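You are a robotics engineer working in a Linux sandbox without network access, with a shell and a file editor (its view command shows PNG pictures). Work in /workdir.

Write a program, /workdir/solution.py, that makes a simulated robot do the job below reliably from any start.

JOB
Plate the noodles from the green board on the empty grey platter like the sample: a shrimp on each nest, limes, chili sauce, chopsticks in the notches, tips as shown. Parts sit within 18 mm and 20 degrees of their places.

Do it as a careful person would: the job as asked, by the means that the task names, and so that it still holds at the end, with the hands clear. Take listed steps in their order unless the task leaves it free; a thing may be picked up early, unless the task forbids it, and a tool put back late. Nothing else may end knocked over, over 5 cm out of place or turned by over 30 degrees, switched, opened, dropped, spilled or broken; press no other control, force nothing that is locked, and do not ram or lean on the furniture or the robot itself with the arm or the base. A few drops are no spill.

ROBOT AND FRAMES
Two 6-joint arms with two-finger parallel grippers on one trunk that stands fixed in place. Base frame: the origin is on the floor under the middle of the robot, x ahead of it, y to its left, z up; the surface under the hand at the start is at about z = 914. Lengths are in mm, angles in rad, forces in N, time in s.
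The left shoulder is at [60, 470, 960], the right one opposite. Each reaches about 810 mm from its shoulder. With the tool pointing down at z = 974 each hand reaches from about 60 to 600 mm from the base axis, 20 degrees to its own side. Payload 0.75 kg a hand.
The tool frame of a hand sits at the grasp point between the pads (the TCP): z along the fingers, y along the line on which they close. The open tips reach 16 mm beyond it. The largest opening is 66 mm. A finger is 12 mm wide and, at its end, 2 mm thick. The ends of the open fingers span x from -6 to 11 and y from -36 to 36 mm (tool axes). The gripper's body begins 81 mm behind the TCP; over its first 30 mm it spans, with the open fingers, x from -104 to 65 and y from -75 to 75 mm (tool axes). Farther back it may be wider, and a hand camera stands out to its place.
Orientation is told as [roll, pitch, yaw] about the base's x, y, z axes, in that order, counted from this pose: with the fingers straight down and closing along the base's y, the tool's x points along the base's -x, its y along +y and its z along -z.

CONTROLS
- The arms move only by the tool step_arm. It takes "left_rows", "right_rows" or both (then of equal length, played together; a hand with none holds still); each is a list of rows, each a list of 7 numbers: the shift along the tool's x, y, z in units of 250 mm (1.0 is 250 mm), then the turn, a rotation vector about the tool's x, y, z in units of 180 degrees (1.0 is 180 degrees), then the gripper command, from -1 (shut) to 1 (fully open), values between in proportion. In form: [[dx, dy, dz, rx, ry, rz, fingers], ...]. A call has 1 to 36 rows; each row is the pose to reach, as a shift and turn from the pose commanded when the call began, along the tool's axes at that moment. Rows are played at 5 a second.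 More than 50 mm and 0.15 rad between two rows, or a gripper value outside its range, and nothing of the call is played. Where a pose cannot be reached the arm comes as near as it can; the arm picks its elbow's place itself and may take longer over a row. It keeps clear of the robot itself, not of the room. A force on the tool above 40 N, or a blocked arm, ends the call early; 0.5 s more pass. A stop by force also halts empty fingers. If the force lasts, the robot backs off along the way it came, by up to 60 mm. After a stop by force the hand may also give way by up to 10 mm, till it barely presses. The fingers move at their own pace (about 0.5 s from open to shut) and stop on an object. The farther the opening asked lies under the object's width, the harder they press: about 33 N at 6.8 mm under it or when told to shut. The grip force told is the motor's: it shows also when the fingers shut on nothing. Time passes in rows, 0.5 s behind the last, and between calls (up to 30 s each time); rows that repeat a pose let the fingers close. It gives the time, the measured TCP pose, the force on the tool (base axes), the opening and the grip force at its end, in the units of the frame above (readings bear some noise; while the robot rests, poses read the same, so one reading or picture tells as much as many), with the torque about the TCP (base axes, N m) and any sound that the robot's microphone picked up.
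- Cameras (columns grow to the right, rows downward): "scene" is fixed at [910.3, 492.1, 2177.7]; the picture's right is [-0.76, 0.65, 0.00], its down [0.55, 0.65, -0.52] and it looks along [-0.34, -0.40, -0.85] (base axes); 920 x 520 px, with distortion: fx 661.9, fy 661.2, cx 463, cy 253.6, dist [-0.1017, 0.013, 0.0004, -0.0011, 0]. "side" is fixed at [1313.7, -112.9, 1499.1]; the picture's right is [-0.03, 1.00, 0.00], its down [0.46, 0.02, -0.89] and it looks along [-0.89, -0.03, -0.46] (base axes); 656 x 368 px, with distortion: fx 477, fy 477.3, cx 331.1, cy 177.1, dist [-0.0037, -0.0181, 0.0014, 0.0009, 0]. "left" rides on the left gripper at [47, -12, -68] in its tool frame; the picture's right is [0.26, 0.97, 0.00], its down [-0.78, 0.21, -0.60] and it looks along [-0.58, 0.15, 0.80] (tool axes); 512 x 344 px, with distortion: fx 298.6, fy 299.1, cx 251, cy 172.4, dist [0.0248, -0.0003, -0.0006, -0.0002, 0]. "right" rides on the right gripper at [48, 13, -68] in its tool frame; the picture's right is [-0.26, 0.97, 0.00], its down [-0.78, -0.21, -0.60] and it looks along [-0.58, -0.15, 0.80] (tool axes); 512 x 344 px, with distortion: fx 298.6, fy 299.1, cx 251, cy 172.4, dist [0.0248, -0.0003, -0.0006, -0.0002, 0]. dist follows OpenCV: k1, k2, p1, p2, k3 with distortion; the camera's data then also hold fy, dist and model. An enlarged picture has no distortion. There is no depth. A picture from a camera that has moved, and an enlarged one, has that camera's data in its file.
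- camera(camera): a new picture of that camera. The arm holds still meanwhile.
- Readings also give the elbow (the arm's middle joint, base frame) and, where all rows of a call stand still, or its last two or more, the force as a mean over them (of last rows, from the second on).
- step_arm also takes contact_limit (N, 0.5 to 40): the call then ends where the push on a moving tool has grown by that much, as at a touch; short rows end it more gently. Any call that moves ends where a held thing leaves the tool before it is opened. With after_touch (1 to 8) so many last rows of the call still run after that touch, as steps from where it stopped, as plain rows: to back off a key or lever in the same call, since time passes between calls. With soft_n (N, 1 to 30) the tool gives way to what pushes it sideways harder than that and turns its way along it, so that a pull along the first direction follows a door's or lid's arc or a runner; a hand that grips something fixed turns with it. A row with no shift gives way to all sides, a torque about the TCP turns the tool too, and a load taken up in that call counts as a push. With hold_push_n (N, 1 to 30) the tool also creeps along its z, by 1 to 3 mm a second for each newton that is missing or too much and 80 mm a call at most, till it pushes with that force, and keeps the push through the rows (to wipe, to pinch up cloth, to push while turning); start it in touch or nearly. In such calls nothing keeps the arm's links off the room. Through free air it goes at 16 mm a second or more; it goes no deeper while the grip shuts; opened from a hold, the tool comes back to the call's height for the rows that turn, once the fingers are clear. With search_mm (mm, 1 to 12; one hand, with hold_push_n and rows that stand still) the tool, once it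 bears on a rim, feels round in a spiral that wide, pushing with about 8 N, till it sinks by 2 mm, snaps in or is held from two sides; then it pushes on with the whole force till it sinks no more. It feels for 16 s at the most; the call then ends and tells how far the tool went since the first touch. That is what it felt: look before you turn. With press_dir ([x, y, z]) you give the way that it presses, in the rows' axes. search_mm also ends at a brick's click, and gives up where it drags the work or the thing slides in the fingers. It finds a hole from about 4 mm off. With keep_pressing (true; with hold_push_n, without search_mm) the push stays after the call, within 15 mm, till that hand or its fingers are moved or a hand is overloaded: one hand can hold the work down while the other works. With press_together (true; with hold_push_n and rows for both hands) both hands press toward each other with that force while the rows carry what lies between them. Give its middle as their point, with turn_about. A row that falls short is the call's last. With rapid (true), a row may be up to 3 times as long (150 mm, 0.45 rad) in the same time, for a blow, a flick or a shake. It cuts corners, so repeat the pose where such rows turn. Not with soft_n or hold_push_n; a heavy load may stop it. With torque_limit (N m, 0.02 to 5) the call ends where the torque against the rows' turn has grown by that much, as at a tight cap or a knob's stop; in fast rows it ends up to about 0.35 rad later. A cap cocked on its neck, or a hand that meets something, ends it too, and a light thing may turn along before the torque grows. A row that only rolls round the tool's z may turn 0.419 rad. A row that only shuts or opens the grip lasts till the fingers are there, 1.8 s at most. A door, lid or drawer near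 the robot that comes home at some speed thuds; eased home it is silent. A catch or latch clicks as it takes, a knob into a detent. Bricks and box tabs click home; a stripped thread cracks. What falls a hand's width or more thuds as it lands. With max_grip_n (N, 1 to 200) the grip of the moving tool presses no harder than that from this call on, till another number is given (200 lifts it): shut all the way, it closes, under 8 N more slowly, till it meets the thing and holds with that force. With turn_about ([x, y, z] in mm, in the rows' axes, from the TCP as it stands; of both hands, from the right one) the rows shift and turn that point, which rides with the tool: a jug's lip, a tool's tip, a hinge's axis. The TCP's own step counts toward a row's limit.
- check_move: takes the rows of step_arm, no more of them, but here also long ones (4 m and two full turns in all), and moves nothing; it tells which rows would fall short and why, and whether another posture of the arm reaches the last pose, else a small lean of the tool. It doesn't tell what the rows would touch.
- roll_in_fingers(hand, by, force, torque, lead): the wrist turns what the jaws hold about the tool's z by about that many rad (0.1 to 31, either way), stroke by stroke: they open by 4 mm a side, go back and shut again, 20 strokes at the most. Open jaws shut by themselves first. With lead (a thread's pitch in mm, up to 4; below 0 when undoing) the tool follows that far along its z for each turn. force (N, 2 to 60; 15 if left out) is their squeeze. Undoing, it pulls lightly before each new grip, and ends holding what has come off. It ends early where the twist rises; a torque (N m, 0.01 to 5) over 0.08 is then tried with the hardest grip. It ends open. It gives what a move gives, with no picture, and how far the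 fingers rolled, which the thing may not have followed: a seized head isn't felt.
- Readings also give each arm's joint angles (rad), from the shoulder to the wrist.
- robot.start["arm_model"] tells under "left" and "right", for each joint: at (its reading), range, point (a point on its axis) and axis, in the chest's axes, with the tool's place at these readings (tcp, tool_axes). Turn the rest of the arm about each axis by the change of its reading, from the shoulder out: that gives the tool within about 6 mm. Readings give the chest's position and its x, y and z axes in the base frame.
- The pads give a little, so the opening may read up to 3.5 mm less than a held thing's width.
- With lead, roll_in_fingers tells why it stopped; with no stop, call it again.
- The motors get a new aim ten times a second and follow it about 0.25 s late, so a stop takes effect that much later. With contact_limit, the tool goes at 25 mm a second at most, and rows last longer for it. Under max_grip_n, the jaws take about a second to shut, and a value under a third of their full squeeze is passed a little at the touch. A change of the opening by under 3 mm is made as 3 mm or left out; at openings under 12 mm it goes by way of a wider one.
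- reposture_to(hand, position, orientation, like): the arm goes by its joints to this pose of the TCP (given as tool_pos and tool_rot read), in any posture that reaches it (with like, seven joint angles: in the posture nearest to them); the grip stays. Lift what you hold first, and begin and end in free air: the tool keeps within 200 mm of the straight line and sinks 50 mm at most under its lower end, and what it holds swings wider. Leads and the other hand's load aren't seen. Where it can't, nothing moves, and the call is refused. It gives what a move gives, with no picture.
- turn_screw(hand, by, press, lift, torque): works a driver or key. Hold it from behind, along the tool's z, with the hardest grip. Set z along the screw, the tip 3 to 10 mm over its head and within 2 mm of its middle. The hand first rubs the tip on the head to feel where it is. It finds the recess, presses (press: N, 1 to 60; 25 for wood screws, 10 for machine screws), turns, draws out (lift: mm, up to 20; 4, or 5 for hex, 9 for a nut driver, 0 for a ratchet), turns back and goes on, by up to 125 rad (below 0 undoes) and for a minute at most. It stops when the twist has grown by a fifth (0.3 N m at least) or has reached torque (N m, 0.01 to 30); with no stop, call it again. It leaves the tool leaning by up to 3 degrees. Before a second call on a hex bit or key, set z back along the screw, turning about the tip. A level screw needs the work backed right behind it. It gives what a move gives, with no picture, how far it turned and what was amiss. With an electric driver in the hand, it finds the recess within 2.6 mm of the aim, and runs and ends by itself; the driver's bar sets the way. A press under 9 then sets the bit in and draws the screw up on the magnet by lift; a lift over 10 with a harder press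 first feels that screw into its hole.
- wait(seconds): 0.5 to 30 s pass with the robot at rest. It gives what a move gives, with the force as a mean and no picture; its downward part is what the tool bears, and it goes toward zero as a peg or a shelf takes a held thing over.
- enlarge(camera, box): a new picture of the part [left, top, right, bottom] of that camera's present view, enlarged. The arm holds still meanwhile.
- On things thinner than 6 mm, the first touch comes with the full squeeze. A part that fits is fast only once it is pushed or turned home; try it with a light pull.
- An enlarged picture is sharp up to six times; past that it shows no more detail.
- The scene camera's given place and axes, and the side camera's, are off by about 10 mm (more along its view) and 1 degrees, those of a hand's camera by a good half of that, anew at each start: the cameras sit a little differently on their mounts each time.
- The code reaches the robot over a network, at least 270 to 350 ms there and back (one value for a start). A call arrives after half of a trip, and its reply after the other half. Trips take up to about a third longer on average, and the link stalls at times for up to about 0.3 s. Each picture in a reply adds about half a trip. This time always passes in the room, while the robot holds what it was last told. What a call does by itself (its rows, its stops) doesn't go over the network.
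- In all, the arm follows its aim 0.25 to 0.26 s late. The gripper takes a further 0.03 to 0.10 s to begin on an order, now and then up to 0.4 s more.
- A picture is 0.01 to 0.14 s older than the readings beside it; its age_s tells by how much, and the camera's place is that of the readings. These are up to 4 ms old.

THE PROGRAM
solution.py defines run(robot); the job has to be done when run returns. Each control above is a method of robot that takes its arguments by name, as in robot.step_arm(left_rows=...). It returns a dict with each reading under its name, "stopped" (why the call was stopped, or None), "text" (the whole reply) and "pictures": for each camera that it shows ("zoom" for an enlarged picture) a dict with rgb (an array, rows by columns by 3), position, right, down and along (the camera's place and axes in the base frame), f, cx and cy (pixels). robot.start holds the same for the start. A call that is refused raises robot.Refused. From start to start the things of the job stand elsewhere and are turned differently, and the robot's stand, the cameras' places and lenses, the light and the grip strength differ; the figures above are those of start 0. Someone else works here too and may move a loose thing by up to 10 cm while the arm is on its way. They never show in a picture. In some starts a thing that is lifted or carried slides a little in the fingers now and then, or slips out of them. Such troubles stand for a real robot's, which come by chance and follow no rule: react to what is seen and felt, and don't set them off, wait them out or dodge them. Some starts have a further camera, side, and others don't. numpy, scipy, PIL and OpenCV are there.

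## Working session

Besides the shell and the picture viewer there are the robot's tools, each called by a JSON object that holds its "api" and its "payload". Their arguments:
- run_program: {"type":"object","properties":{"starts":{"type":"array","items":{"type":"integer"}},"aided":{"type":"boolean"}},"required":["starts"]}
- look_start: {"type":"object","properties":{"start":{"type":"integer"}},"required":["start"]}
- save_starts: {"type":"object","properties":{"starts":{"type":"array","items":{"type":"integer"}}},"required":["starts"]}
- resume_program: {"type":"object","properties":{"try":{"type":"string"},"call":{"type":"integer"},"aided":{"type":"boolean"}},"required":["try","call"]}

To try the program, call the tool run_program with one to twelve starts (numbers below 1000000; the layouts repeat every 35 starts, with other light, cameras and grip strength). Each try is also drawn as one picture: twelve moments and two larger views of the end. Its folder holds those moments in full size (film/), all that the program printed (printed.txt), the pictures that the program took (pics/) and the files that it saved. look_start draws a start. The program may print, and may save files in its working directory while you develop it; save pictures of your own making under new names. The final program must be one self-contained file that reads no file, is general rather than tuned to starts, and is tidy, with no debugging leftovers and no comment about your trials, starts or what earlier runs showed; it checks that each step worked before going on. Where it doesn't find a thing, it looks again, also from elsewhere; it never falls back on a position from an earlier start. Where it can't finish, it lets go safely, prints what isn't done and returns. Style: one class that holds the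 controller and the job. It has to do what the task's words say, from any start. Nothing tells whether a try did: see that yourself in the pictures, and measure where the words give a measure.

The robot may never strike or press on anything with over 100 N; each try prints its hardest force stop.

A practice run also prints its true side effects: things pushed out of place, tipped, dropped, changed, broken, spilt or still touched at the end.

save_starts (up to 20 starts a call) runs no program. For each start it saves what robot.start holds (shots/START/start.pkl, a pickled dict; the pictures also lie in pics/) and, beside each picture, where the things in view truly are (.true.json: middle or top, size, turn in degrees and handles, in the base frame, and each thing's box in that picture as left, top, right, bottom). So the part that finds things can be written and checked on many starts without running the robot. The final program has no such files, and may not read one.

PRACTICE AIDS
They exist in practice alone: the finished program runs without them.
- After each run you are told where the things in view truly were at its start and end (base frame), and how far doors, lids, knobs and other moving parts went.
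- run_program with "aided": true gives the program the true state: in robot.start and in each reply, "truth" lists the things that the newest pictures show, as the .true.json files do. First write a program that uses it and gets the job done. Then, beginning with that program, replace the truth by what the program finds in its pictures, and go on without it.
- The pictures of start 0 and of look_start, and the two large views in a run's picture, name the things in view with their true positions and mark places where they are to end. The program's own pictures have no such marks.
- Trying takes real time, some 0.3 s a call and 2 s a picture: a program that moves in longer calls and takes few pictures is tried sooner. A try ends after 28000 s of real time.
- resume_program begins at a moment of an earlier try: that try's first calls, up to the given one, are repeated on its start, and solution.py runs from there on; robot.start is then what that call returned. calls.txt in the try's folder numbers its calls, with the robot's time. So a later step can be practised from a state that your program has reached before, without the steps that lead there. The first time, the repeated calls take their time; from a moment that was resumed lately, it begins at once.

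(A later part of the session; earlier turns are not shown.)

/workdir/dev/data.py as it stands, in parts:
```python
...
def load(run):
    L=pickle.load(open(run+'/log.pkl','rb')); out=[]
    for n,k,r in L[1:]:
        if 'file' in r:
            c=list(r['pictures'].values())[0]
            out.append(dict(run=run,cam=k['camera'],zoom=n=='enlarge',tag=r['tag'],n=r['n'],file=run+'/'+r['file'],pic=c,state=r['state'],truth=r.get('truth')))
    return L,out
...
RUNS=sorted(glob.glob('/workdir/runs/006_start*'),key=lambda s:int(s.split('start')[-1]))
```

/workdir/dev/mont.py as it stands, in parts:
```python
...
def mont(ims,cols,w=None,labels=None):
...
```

```bash
cd /workdir; ls; ls dev runs; cat dev/kin.py; cat dev/rec.py; cat dev/data.py; cat solution.py
```

```text
dev
pics
runs
shots
solution.py
start0
dev:
__pycache__
a.png
b.png
c.png
d.png
data.py
kin.py
m1.pkl
m1.py
m2.py
m3.py
m4.pkl
m4.py
m5.py
m6.pkl
m6.py
m7.py
m8.py
m8_0.pkl
m8_0.png
m8_12.pkl
m8_12.png
m8_20.pkl
m8_20.png
m8_28.pkl
m8_28.png
m8_3.pkl
m8_3.png
m8_31.pkl
m8_31.png
m8_7.pkl
m8_7.png
m8_9.pkl
m8_9.png
m9.py
mont.py
o0.txt
o1.txt
rec.py
sc0.png
sc12.png
sc18.png
sc24.png
sc30.png
sc6.png
shapes0.py
v0.py

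runs:
003_start3
004_start3
005_start1
006_start0
006_start12
006_start20
006_start28
006_start3
006_start31
006_start7
006_start9
import numpy as np
from scipy.spatial.transform import Rotation as Rot
DOWN=np.diag([-1.,1.,-1.])
def rv(v): return Rot.from_rotvec(v).as_matrix()
def vr(R): return Rot.from_matrix(R).as_rotvec()
def pose(R=None,p=(0,0,0)):
    T=np.eye(4)
    if R is not None: T[:3,:3]=R
    T[:3,3]=p; return T
def inv(T): return pose(T[:3,:3].T,-T[:3,:3].T@T[:3,3])
def rpy2R(r): return Rot.from_euler('xyz',r).as_matrix()@DOWN
def R2rpy(R): return Rot.from_matrix(R@DOWN).as_euler('xyz')
def tool(r,h): return pose(rpy2R(r[h+'_tool_rot']),r[h+'_tool_pos'])
def rz(a): return rv([0,0,a])
def ry(a): return rv([0,a,0])
def rx(a): return rv([a,0,0])
def fk(model,q,chest=(0,0,960)):
    T=np.eye(4)
    for i in range(7):
        a=np.array(model['axis'][i]); 
        if not a.any(): continue
        a=a/np.linalg.norm(a)
        p=np.array(model['point'][i]); R=rv(a*(q[i]-model['at'][i]))
        T=T@pose(R,p-R@p)
    A=Rot.from_matrix(np.array(model['tool_axes']).T).as_matrix()
    return pose(None,chest)@T@pose(A,model['tcp'])
SG={'left':-1,'right':1}
def ik(h,T):
    s=SG[h]; sh=np.array([60,-470*s,960.])
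    w=T[:3,3]-199.7*T[:3,2]-sh
    a=np.arctan2(w[1],w[0]); r=np.hypot(w[0],w[1]); d=np.linalg.norm(w); L1=np.hypot(300,60); L2=300
    if d>L1+L2-1: return None
    al=np.arccos((L1*L1+d*d-L2*L2)/(2*L1*d)); be=np.arccos((L1*L1+L2*L2-d*d)/(2*L1*L2))
    e1=np.arctan2(w[2],r)+al; q2=np.arctan2(300,60)-e1; e2=e1-(np.pi-be); q4=np.pi/2-e2-q2
    W=(rz(a)@ry(q2+q4)).T@T[:3,:3]
    q6=np.arccos(W[2,2]); q5=np.arctan2(W[1,2],W[0,2]); q7=np.arctan2(W[2,1],-W[2,0])
    return np.array([s*a,q2,0,q4,s*q5,q6,s*q7]),d
def fk0(h,q):
    s=SG[h]; T=pose(rz(s*q[0]),[60,-470*s,960.])@pose(ry(q[1]))@pose(ry(q[3]),[60,0,300])@pose(rz(s*q[4]),[0,0,300])@pose(ry(q[5]))@pose(rz(s*q[6]))@pose(None,[0,0,199.7])
    return T
import pickle,time,numpy as np
from kin import *
class Rec:
    """logging proxy"""
    def __init__(s,robot):
        s.r=robot; s.start=robot.start; s.Refused=robot.Refused; s.log=[('start',{},s.strip(robot.start))]; s.n=0; s.tag=''
        s.last=robot.start
        s.cmd={h:tool(robot.start,h) for h in('left','right')}; s.g={'left':1,'right':1}
    def strip(s,r):
        r=dict(r); r['pictures']={c:{k:v for k,v in p.items() if k!='rgb'} for c,p in r.get('pictures',{}).items()}
        return r
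    def __getattr__(s,name):
        def f(**k):
            r=getattr(s.r,name)(**k); s.n+=1
            q=s.strip(r); q['tag']=s.tag; q['n']=s.n
            for c,p in r.get('pictures',{}).items():
                import cv2
                q['file']=f'p{s.n:03d}_{c}.png'; cv2.imwrite(q['file'],p['rgb'][...,::-1])
            if 't' in r: s.last=r
            q['state']={a:b for a,b in s.last.items() if a.startswith(('left_','right_'))}
            s.log.append((name,k,q)); return r
        return f
    def save(s): pickle.dump(s.log,open('log.pkl','wb'))
    def go(s,h,T,g=None,step=40,hold=0,**k):
        if g is not None: s.g[h]=g
        D=inv(s.cmd[h])@T; w=vr(D[:3,:3]); n=int(max(1,np.ceil(np.linalg.norm(D[:3,3])/step),np.ceil(np.linalg.norm(w)/0.13)))
        rows=[list(D[:3,3]*(i/n)/250)+list(w*(i/n)/np.pi)+[s.g[h]] for i in range(1,n+1)]
        rows+=[rows[-1]]*hold
        r=s.step_arm(**{h+'_rows':[[float(x) for x in q] for q in rows]},**k)
        s.cmd[h]=T if not r['stopped'] else tool(r,h)
        M=tool(r,h); print(s.n,h,'err',np.round(M[:3,3]-T[:3,3],1),np.round(np.degrees(vr(M[:3,:3]@T[:3,:3].T)),2),'q',r[h+'_joint angles'],'F',r[h+'_contact_force'],'w',r[h+'_gripper_width'],r[h+'_finger_force'],r['stopped'] or '')
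        return r
    def zoom_at(s,cam,p,z):
        c=s.start['pictures'][cam]; H,W=c['rgb'].shape[:2]
        d=np.array(p)-c['position']; x=d@c['right']/(d@c['along']); y=d@c['down']/(d@c['along']); k=1+c['dist'][0]*(x*x+y*y)
        u=c['f']*x*k+c['cx']; v=c['fy']*y*k+c['cy']; w=W/z; h=H/z
        l=min(max(u-w/2,0),W-w); t=min(max(v-h/2,0),H-h)
        return s.enlarge(camera=cam,box=[int(l),int(t),int(l+w),int(t+h)])
import pickle,cv2,glob,json,numpy as np
from kin import *
def load(run):
    L=pickle.load(open(run+'/log.pkl','rb')); out=[]
    for n,k,r in L[1:]:
        if 'file' in r:
            c=list(r['pictures'].values())[0]
            out.append(dict(run=run,cam=k['camera'],zoom=n=='enlarge',tag=r['tag'],n=r['n'],file=run+'/'+r['file'],pic=c,state=r['state'],truth=r.get('truth')))
    return L,out
def pic(e):
    p=dict(e['pic']); p['rgb']=cv2.imread(e['file'])[...,::-1].copy(); return p
RUNS=sorted(glob.glob('/workdir/runs/006_start*'),key=lambda s:int(s.split('start')[-1]))
import sys; sys.path.insert(0,'/workdir/dev')
from rec import *
def run(robot):
    R=Rec(robot)
    tr=robot.start['truth']
    rng=np.random.default_rng(int(abs(robot.start['pictures']['scene']['position'][0])*10))
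    park={'left':pose(rz(0.9)@DOWN,[250,700,1140]),'right':pose(rz(-0.9)@DOWN,[250,-700,1140])}
    for h in park: R.go(h,park[h])
    R.tag='all'; R.camera(camera='scene')
    pl=[t for t in tr if 'platter' in t['name']][0]
    items=[t for t in tr if t['name'].split()[-1] not in('platter','board') and 'sample' not in t['name']]
    c=np.mean([t['centre'] for t in items],0)
    R.tag='board'; R.zoom_at('scene',c,2.4)
    R.tag='platter'; R.zoom_at('scene',pl['centre'],3.2)
    a=np.radians(pl['yaw']); R.tag='notch'; R.zoom_at('scene',np.array(pl['centre'])+125*np.array([np.cos(a),np.sin(a),0]),5)
    R.tag='sample'; R.zoom_at('scene',[pl['centre'][0],pl['centre'][1]-350,940],2.5)
    for t in items:
        if 'chop' in t['name']: continue
        R.tag=t['name']; R.zoom_at('scene',t['centre'],6)
    for h in park:
        s=SG[h]; sh=np.array([60,-470*s,960.])
        R.tag='fingers'; R.camera(camera=h)
        R.enlarge(camera=h,box=[60,20,230,134]); R.enlarge(camera=h,box=[280,20,450,134]); 
        n=0
        for it in range(3000):
            if n>=14: break
            if h=='left' and n<10: t=items[rng.integers(len(items))]; p=np.array(t['centre']); R.tag=t['name']
            else: p=np.array(pl['centre'])+rz(a)@[rng.uniform(-130,130),rng.uniform(-60,60),0]; R.tag='over platter'
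            az=np.arctan2(p[1]-sh[1],p[0]-sh[0]); tilt=rng.uniform(-0.1,0.65); yaw=rng.uniform(-1.9,1.9)*rng.uniform(0.3,1)
            Rt=rz(az+rng.normal()*0.2)@ry(-tilt)@rz(yaw)@DOWN
            T=pose(Rt,p-Rt[:,2]*rng.uniform(40,100)+[0,0,45])
            k=ik(h,T)
            if k is None or k[1]>592 or k[0][5]>2.1: continue
            low=min((T@[x,y,z,1])[2] for x,y,z in[(70,20,-60),(70,-20,-60),(-104,20,-81),(-104,-20,-81),(20,75,-81),(20,-75,-81),(-20,75,-81),(-20,-75,-81),(0,36,16),(0,-36,16)])
            if low<995: continue
            R.go(h,T,hold=2); R.camera(camera=h); n+=1
        R.go(h,pose(DOWN,[330,-300*s,1140])); R.go(h,park[h])
    R.save()
```

```bash
cd /workdir; cat dev/v0.py; cat dev/shapes0.py; cat dev/m9.py; cat dev/mont.py
```

```text
# scratch fitter for measuring
from data import *
from types import SimpleNamespace as NS
from scipy.spatial import ConvexHull
def mkview(p):
    rgb=p['rgb']; f=p['f']
    if 'dist' in p:
        K=np.array([[f,0,p['cx']],[0,p['fy'],p['cy']],[0,0,1]]); K2=K.copy(); K2[1,1]=f
        rgb=cv2.undistort(rgb,K,np.array(p['dist']),None,K2)
    x=np.log(cv2.GaussianBlur(rgb.astype(np.float32),(0,0),0.8)+6)
    feat=np.dstack([x[...,0]-x[...,1],x[...,1]-x[...,2],0.5*x[...,1]])
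    R=Rot.from_matrix(np.array([p['right'],p['down'],p['along']]).T).as_matrix()
    return NS(T=pose(R,p['position']),f=f,c=np.array([p['cx'],p['cy']]),rgb=rgb,feat=feat,size=np.array(rgb.shape[1::-1]))
def ap(T,X): return X@T[:3,:3].T+T[:3,3]
def proj(v,P): return P[...,:2]/P[...,2:]*v.f+v.c
def ex(d): return pose(rv(d[3:]),d[:3])
def lg(T): return np.r_[T[:3,3],vr(T[:3,:3])]
def box(x,y,z): return np.array([(a,b,c) for a in x for b in y for c in z],float)
def planes(P):
    e=ConvexHull(P).equations; return np.unique(np.round(e,5),axis=0)
def crosses(E,o,X,lo,hi,m=0):
    a=E[:,:3]@o+E[:,3]-m; b=(X-o)@E[:,:3].T
    with np.errstate(divide='ignore',invalid='ignore'): t=-a/b
    return np.maximum(np.where(b<0,t,-np.inf).max(1),lo)<np.minimum(np.where(b>0,t,np.inf).min(1),hi)
def contour(v,Tco,pieces,step,pl=None):
    Xs=[];Ns=[]; o=inv(Tco)[:3,3]
    for k,P in enumerate(pieces):
        C=ap(Tco,P)
        # hull in a view looking at the piece's nearest point
        d=P-o; d/=np.linalg.norm(d,axis=1)[:,None]
        ax=np.array([0,0,-1.]) if (d[:,2]<-0.02).all() else d.mean(0)/np.linalg.norm(d.mean(0))
        e1=np.cross(ax,[0.3,0.8,0.1]); e1/=np.linalg.norm(e1); e2=np.cross(ax,e1)
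        q=np.c_[d@e1,d@e2]/(d@ax)[:,None]
        H=P[ConvexHull(q).vertices]; H2=np.roll(H,-1,0)
        # length measured across the ray
        m=(H+H2)/2-o; m/=np.linalg.norm(m,axis=1)[:,None]
        nn=np.cross(H2-H,m); l=np.linalg.norm(nn,axis=1); s=np.r_[0,np.cumsum(l)]
        t=np.arange(step/2,s[-1],step); i=np.searchsorted(s,t)-1
        X=H[i]+((t-s[i])/l[i])[:,None]*(H2[i]-H[i]); N=nn[i]/l[i][:,None]
        N*=np.sign(np.sum(N*(X-P.mean(0)),1))[:,None]
        ok=np.ones(len(X),bool)
        if pl:
            for j,E in enumerate(pl):
                if j!=k: ok&=~crosses(E,o,X+0.3*N,0,9)
        Xs.append(X[ok]); Ns.append(N[ok])
    X=np.vstack(Xs); N=np.vstack(Ns); C=ap(Tco,X); ok=C[:,2]>10
    X,N,C=X[ok],N[ok],C[ok]; u=proj(v,C); n=(N@Tco[:3,:3].T)[:,:2]; n/=np.linalg.norm(n,axis=1)[:,None]
    ok=((u>4)&(u<v.size-5)).all(1)
    return X[ok],u[ok],n[ok],C[ok]
def sample(img,u): return cv2.remap(img,u[...,0].astype(np.float32),u[...,1].astype(np.float32),cv2.INTER_LINEAR,borderMode=cv2.BORDER_REPLICATE)
def search(v,u,n,L,kind):
    s=np.arange(-L-6,L+7.); F=sample(v.feat,u[:,None]+s[:,None]*n[:,None])
    c=np.cumsum(F,1); i=np.arange(6,len(s)-6)
    ins=(c[:,i-1]-c[:,i-3])/2; out=(c[:,i+2]-c[:,i])/2
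    if kind=='platter': D=(out-ins)@[1,1,0]; D=np.minimum(D,0.2)*np.exp(-np.maximum((ins@[1,1,0])-np.percentile(ins@[1,1,0],15)-0.15,0)/0.1)+0.1*D
    elif kind=='board': D=(out-ins)@[1,0.5,0]
    else:
        rough=np.linalg.norm(F[:,i+5]-F[:,i+2],axis=2)
        D=np.linalg.norm(ins-out,axis=2); D=D/(1+rough/0.05)
    pk=np.zeros_like(D,bool); pk[:,1:-1]=(D[:,1:-1]>=D[:,:-2])&(D[:,1:-1]>D[:,2:])
    S=np.where(pk,np.minimum(D,0.25)+0.1*D,0)*np.exp(-0.5*(s[i]/(0.7*L))**2)
    j=S.argmax(1).clip(1,len(i)-2); r=np.arange(len(u)); a,b,cc=D[r,j-1],D[r,j],D[r,j+1]
    off=s[i][j]+np.clip(0.5*(a-cc)/np.minimum(a-2*b+cc,-1e-6),-1,1)
    return off,np.clip(b/0.2,0,1)*pk[r,j]
def jac(v,Tco,X,C,n):
    g=np.c_[n,-np.sum(n*C[:,:2],1)/C[:,2]]*(v.f/C[:,2:]); g=g@Tco[:3,:3]
    return np.c_[g,np.cross(X,g)]
def adj(T):
    R=T[:3,:3]; p=T[:3,3]; S=np.array([[0,-p[2],p[1]],[p[2],0,-p[0]],[-p[1],p[0],0]])
    return np.block([[R,S@R],[np.zeros((3,3)),R]])
def solve(views,cams,objs,sched,verbose=False):
    """views: (view,camname,[objnames]); cams/objs: name->NS(T,T0,sig[,pieces,pl,kind,step]); sched in mm"""
    names=list(cams)+list(objs); al={**cams,**objs}; ix={k:slice(6*i,6*i+6) for i,k in enumerate(names)}; stats={}
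    for Lmm in sched:
        H=np.zeros((6*len(names),)*2); g=np.zeros(6*len(names))
        for k,o in al.items():
            W=np.diag(1/np.array(o.sig,float)**2) if np.ndim(o.sig)==1 else np.linalg.inv(o.sig); H[ix[k],ix[k]]+=W; g[ix[k]]-=W@lg(inv(o.T0)@o.T)
        for vi,(v,cn,os_) in enumerate(views):
            for on in os_:
                o=objs[on]; Tco=inv(cams[cn].T)@o.T; X,u,n,C=contour(v,Tco,o.pieces,o.step,o.pl)
                if len(X)<8: continue
                ok=np.ones(len(X),bool)
                if hasattr(v,'block'): ok&=sample(v.block,u[None])[0]==0
                for k2,o2 in objs.items():
                    if k2!=on:
                        T2=inv(o2.T)@o.T; oc=(inv(o2.T)@cams[cn].T)[:3,3]
                        for E in o2.pl: ok&=~crosses(E,oc,ap(T2,X),0,0.995,1.0 if o2.kind=='item' else -1)
                X,u,n,C=X[ok],u[ok],n[ok],C[ok]
                if len(X)<8: continue
                sc=np.median(v.f/C[:,2]); L=int(np.clip(Lmm*sc,3,90))
                off,w=search(v,u,n,L,o.kind); J=jac(v,Tco,X,C,n); sg=max(L/3,0.8)
                w=w/(1+(off/sg)**2)/(sg*sg)/3
                A=np.zeros((6,len(g))); A[:,ix[on]]=np.eye(6); A[:,ix[cn]]=-adj(inv(Tco))
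                H+=A.T@(J.T@(J*w[:,None]))@A; g+=A.T@(J.T@(w*off))
                stats[vi,on]=NS(X=X,u=u,n=n,off=off,w=w*sg*sg*3,mm=off*C[:,2]/v.f)
        d=np.linalg.solve(H,g)
        for k,o in al.items(): o.T=o.T@ex(d[ix[k]])
    P=np.linalg.inv(H)
    for k,o in al.items(): o.P=P[ix[k],ix[k]]
    return stats
def draw(v,stats,vi):
    im=v.rgb[...,::-1].copy()
    for (i,on),s in stats.items():
        if i==vi:
            for u,w in zip(s.u,s.w): cv2.circle(im,tuple(np.round(u*8).astype(int)),8,(0,255,0) if w>0.4 else (255,0,255),-1,cv2.LINE_AA,3)
    return im
def obj(T,sig,pieces,kind,step): return NS(T=T.copy(),T0=T.copy(),sig=sig,pieces=pieces,pl=[planes(p) for p in pieces],kind=kind,step=step)
def rectify(v,Tc,To,xr,yr,z,s):
    xs=np.arange(xr[0]*s,xr[1]*s)/s; ys=np.arange(yr[1]*s,yr[0]*s,-1)/s
    G=np.dstack([*np.meshgrid(xs,ys),np.full((len(ys),len(xs)),z)])
    return sample(v.rgb,proj(v,ap(inv(Tc)@To,G)))[...,::-1].copy()
def rbox(a,b,h,r):
    pts=[]
    for t in np.linspace(0,np.pi/2,4):
        for p in np.linspace(0,np.pi/2,4):
            d=r*np.array([np.cos(t)*np.cos(p),np.sin(t)*np.cos(p),np.sin(p)])+[a-r,b-r,h/2-r]
            pts+=[d*s+[0,0,h/2] for s in box((-1,1),(-1,1),(-1,1))]
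    return np.unique(np.round(pts,4),axis=0)
def truth_all(L):
    out=list(L[0][2]['truth'])
    for n,k,r in L:
        for t in r.get('truth',[]):
            if t['name'] not in [x['name'] for x in out]: out.append(t)
    return out
def flat(t,z): return pose(rz(np.radians(t['yaw'])),[*t['centre'][:2],z])
from v0 import *
def lathe(prof,n=28):
    a=np.arange(n)*2*np.pi/n; return np.vstack([np.c_[r*np.cos(a),r*np.sin(a),np.full(n,z)] for r,z in prof])
def ball(n=70):
    i=np.arange(n)+.5; z=1-2*i/n; a=i*2.39996; return np.c_[np.sqrt(1-z*z)*np.cos(a),np.sqrt(1-z*z)*np.sin(a),z]*1.02
PAR=dict(
 nest=[24,27,28,27,25,22.5],
 dish=[23.5,25,25.7,26],
 wedge=[27,24,60,-12],
 shrimp=[15.5,3,7,7, 9,10,7,7, 0,12.5,7,7, -8.5,10.5,6.5,6.5, -14.5,4,5.8,5.8, -16.5,-3,5,5, -15,-9.5,4.2,4.2, -12.5,-13.5,5,4, -11.5,-20,5,1.5, -7,-12,5,1.5],
 chop=[4,4,2.2,50],
 platter=[160,85,18],board=[170,125,10])
def build(k,p):
    if k=='nest': return [lathe(zip(p,[0,4,11,19,26,30]))]
    if k=='dish': return [lathe(zip(p,[0,3,10,22]))]
    if k=='wedge':
        t=np.linspace(0,np.pi,17); return [np.vstack([np.c_[p[0]*np.cos(t),p[3]+p[1]*np.sin(t)*np.cos(a),p[1]*np.sin(t)*np.sin(a)][(0 if a==0 else 1):(17 if a==0 else 16)] for a in np.radians(p[2])*np.linspace(0,1,6)])]
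    if k=='shrimp':
        S=[ball()*q[3]+q[:3] for q in np.reshape(p,(-1,4))]
        return [np.vstack(S[i:i+2]) for i in range(6)]+[np.vstack(S[7:])]
    if k=='chop':
        sq=lambda y,r: box((-r,r),(y,),(4-r,4+r))
        return [np.vstack([sq(-110,p[0]),sq(110-p[3],p[1]),sq(110,p[2])])]
    if k=='platter': return [box((-p[0],p[0]),(-p[1],p[1]),(p[2]-.1,p[2]))]
    if k=='board': return [rbox(p[0],p[1],p[2],2)]
KIND={'noodle nest':'nest','chili sauce dish':'dish','lime wedge':'wedge','jumbo shrimp':'shrimp','red chopstick':'chop'}
HALF={'nest':15,'dish':11,'wedge':10.4,'shrimp':7,'chop':4}
from shapes0 import *
np.set_printoptions(linewidth=200,suppress=True,precision=1)
def gn(f,x,it=8):
    for _ in range(it):
        r,p=f(x); r0=np.r_[r,p]; J=np.array([(np.concatenate(f(x+e*1e-5))-r0)/1e-5 for e in np.eye(len(x))]).T
        n=np.linalg.norm(r.reshape(-1,6),axis=1); w=np.r_[np.repeat(1/(1+(n/4)**2),6),np.ones(len(p))]
        x=x-np.linalg.solve(J.T@(J*w[:,None]),J.T@(w*r0))
    return x,f(x)
MOUNT={'left':[47,-12,-68],'right':[48,13,-68]}
for s in (0,3,7,9,12,20,28,31):
    cams,objs,out=pickle.load(open(f'm8_{s}.pkl','rb'))
    for h in('left','right'):
        O=[o for o in out if o['h']==h and o['inl']>.55 and o['n']>100]
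        for o in O:
            o['tool']=tool(o['e']['state'],h); o['q']=ik(h,o['tool'])[0]; o['X']=inv(o['tool'])@o['Tn']
            o['W']=np.linalg.cholesky(np.linalg.inv(o['P']*9+np.diag([1,1,1,2.5e-5,2.5e-5,2.5e-5]))).T
        if s==0:
            for o in O:
                d=lg(inv(o['tool'])@o['T']@inv(o['X'])); print(np.degrees(o['q'][[0,1,3,4,5,6]]).round(0),d[:3],np.degrees(d[3:]))
        def res(x):
            R=[]
            for o in O:
                dq=np.zeros(7); dq[[0,1,3,4,5,6]]=x[:6]
                T=pose(None,x[12:15])@fk0(h,o['q']+dq)@o['X']@ex(x[6:12]); R.append(lg(inv(o['T'])@T))
            return np.array(R)
        def f(x): return np.concatenate([o['W']@r for o,r in zip(O,res(x))]),x/np.array([.05]*6+[6,6,6,.01,.01,.01,3,3,1])
        x,(r,p)=gn(f,np.zeros(15)); R=res(x)
        print(s,h,len(O),'dq',np.degrees(x[:6]),'eye',x[6:9],np.degrees(x[9:12]),'base',x[12:],'| res',np.median(abs(R),0)*[1,1,1,57,57,57])
import cv2,sys,numpy as np
def mont(ims,cols,w=None,labels=None):
    ims=[cv2.imread(i) if isinstance(i,str) else i for i in ims]
    if w: ims=[cv2.resize(i,(w,int(i.shape[0]*w/i.shape[1])),interpolation=cv2.INTER_AREA) for i in ims]
    H=max(i.shape[0] for i in ims); W=max(i.shape[1] for i in ims)
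    rows=(len(ims)+cols-1)//cols; o=np.zeros((rows*H,cols*W,3),np.uint8)
    for k,i in enumerate(ims):
        y,x=k//cols*H,k%cols*W; o[y:y+i.shape[0],x:x+i.shape[1]]=i
        if labels: cv2.putText(o,str(labels[k]),(x+4,y+14),0,0.45,(0,255,0),1)
    return o
if __name__=='__main__':
    out,cols,w=sys.argv[1],int(sys.argv[2]),int(sys.argv[3]); fs=sys.argv[4:]
    cv2.imwrite(out,mont(fs,cols,w or None,[f.split('/')[-1][:-4] for f in fs]))
```

View /workdir/start0/pics/000_scene.png

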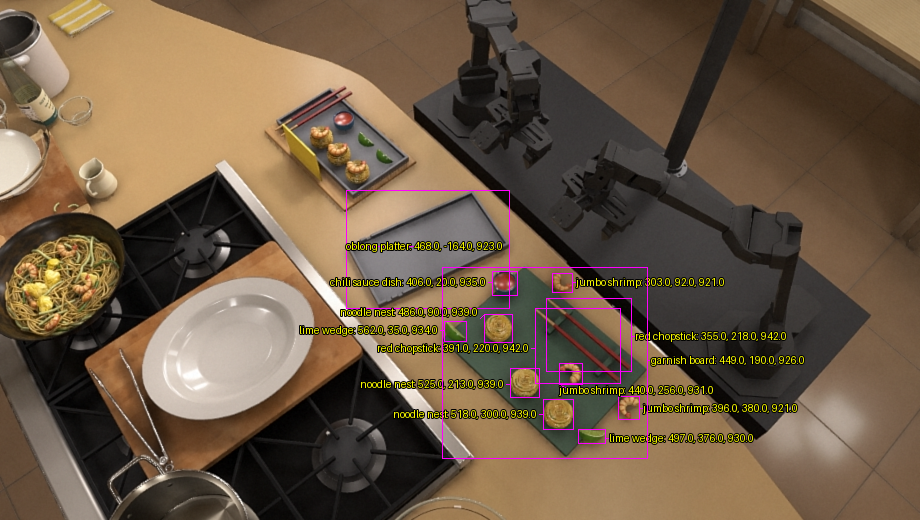

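```bash
cd /workdir/dev; python -c "
from data import *
from mont import mont
ims=[];ims2=[]
for r in RUNS:
    L,E=load(r)
    ims+=[e['file'] for e in E if e['tag']=='sample']
    ims2+=[e['file'] for e in E if e['cam']=='left' and not e['zoom']][:2]
cv2.imwrite('a.png',mont(ims[:6],2))
cv2.imwrite('b.png',mont(ims2[:12],4))
"; ls ../shots/0 ../shots/0/pics; cat ../shots/0/pics/*scene.true.json | head -c 3000
```

```text
../shots/0:
pics
start.pkl

../shots/0/pics:
000_left.json
000_left.png
000_left.true.json
000_right.json
000_right.png
000_right.true.json
000_scene.json
000_scene.png
000_scene.true.json
000_side.json
000_side.png
000_side.true.json
{"time_s": 0.0, "things": [{"name": "oblong platter", "centre": [468.0, -164.0, 923.0], "size": [320.0, 170.0, 18.0], "yaw": -11.0, "tilt": 0, "foot_top_z": [914.0, 932.0], "box": [346, 190, 509, 308]}, {"name": "noodle nest", "centre": [518.0, 300.0, 939.0], "size": [56.0, 56.0, 30.0], "yaw": -86.0, "tilt": 0, "foot_top_z": [924.0, 954.0], "box": [543, 399, 573, 429]}, {"name": "noodle nest", "centre": [525.0, 213.0, 939.0], "size": [56.0, 56.0, 30.0], "yaw": -86.0, "tilt": 0, "foot_top_z": [924.0, 954.0], "box": [510, 368, 539, 397]}, {"name": "noodle nest", "centre": [486.0, 90.0, 939.0], "size": [56.0, 56.0, 30.0], "yaw": -163.0, "tilt": 0, "foot_top_z": [924.0, 954.0], "box": [484, 314, 512, 342]}, {"name": "jumbo shrimp", "centre": [396.0, 380.0, 921.0], "size": [44.0, 43.0, 14.0], "yaw": 164.0, "tilt": 0, "foot_top_z": [914.0, 928.0], "box": [618, 396, 639, 419]}, {"name": "jumbo shrimp", "centre": [303.0, 92.0, 921.0], "size": [44.0, 43.0, 14.0], "yaw": -119.0, "tilt": 0, "foot_top_z": [914.0, 928.0], "box": [552, 273, 572, 292]}, {"name": "jumbo shrimp", "centre": [440.0, 256.0, 931.0], "size": [44.0, 43.0, 14.0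], "yaw": 55.0, "tilt": 0, "foot_top_z": [924.0, 938.0], "box": [559, 363, 582, 384]}, {"name": "lime wedge", "centre": [562.0, 35.0, 934.0], "size": [54.0, 24.0, 21.0], "yaw": -87.0, "tilt": 0, "foot_top_z": [924.0, 945.0], "box": [444, 321, 466, 341]}, {"name": "lime wedge", "centre": [497.0, 376.0, 930.0], "size": [54.0, 24.0, 21.0], "yaw": -40.0, "tilt": 23, "foot_top_z": [910.0, 951.0], "box": [578, 429, 605, 443]}, {"name": "chili sauce dish", "centre": [406.0, 20.0, 935.0], "size": [52.0, 52.0, 22.0], "yaw": 81.0, "tilt": 0, "foot_top_z": [924.0, 946.0], "box": [492, 271, 517, 295]}, {"name": "red chopstick", "centre": [391.0, 220.0, 942.0], "size": [8.0, 220.0, 8.0], "yaw": -176.0, "tilt": 0, "foot_top_z": [938.0, 946.0], "box": [535, 308, 620, 383]}, {"name": "red chopstick", "centre": [355.0, 218.0, 942.0], "size": [8.0, 220.0, 8.0], "yaw": -176.0, "tilt": 0, "foot_top_z": [938.0, 946.0], "box": [546, 298, 631, 371]}, {"name": "garnish board", "centre": [449.0, 190.0, 926.0], "size": [340.0, 250.0, 24.0], "yaw": -86.0, "tilt": 0, "foot_top_z": [914.0, 938.0], "box": [442, 267, 647, 458]}]}
```

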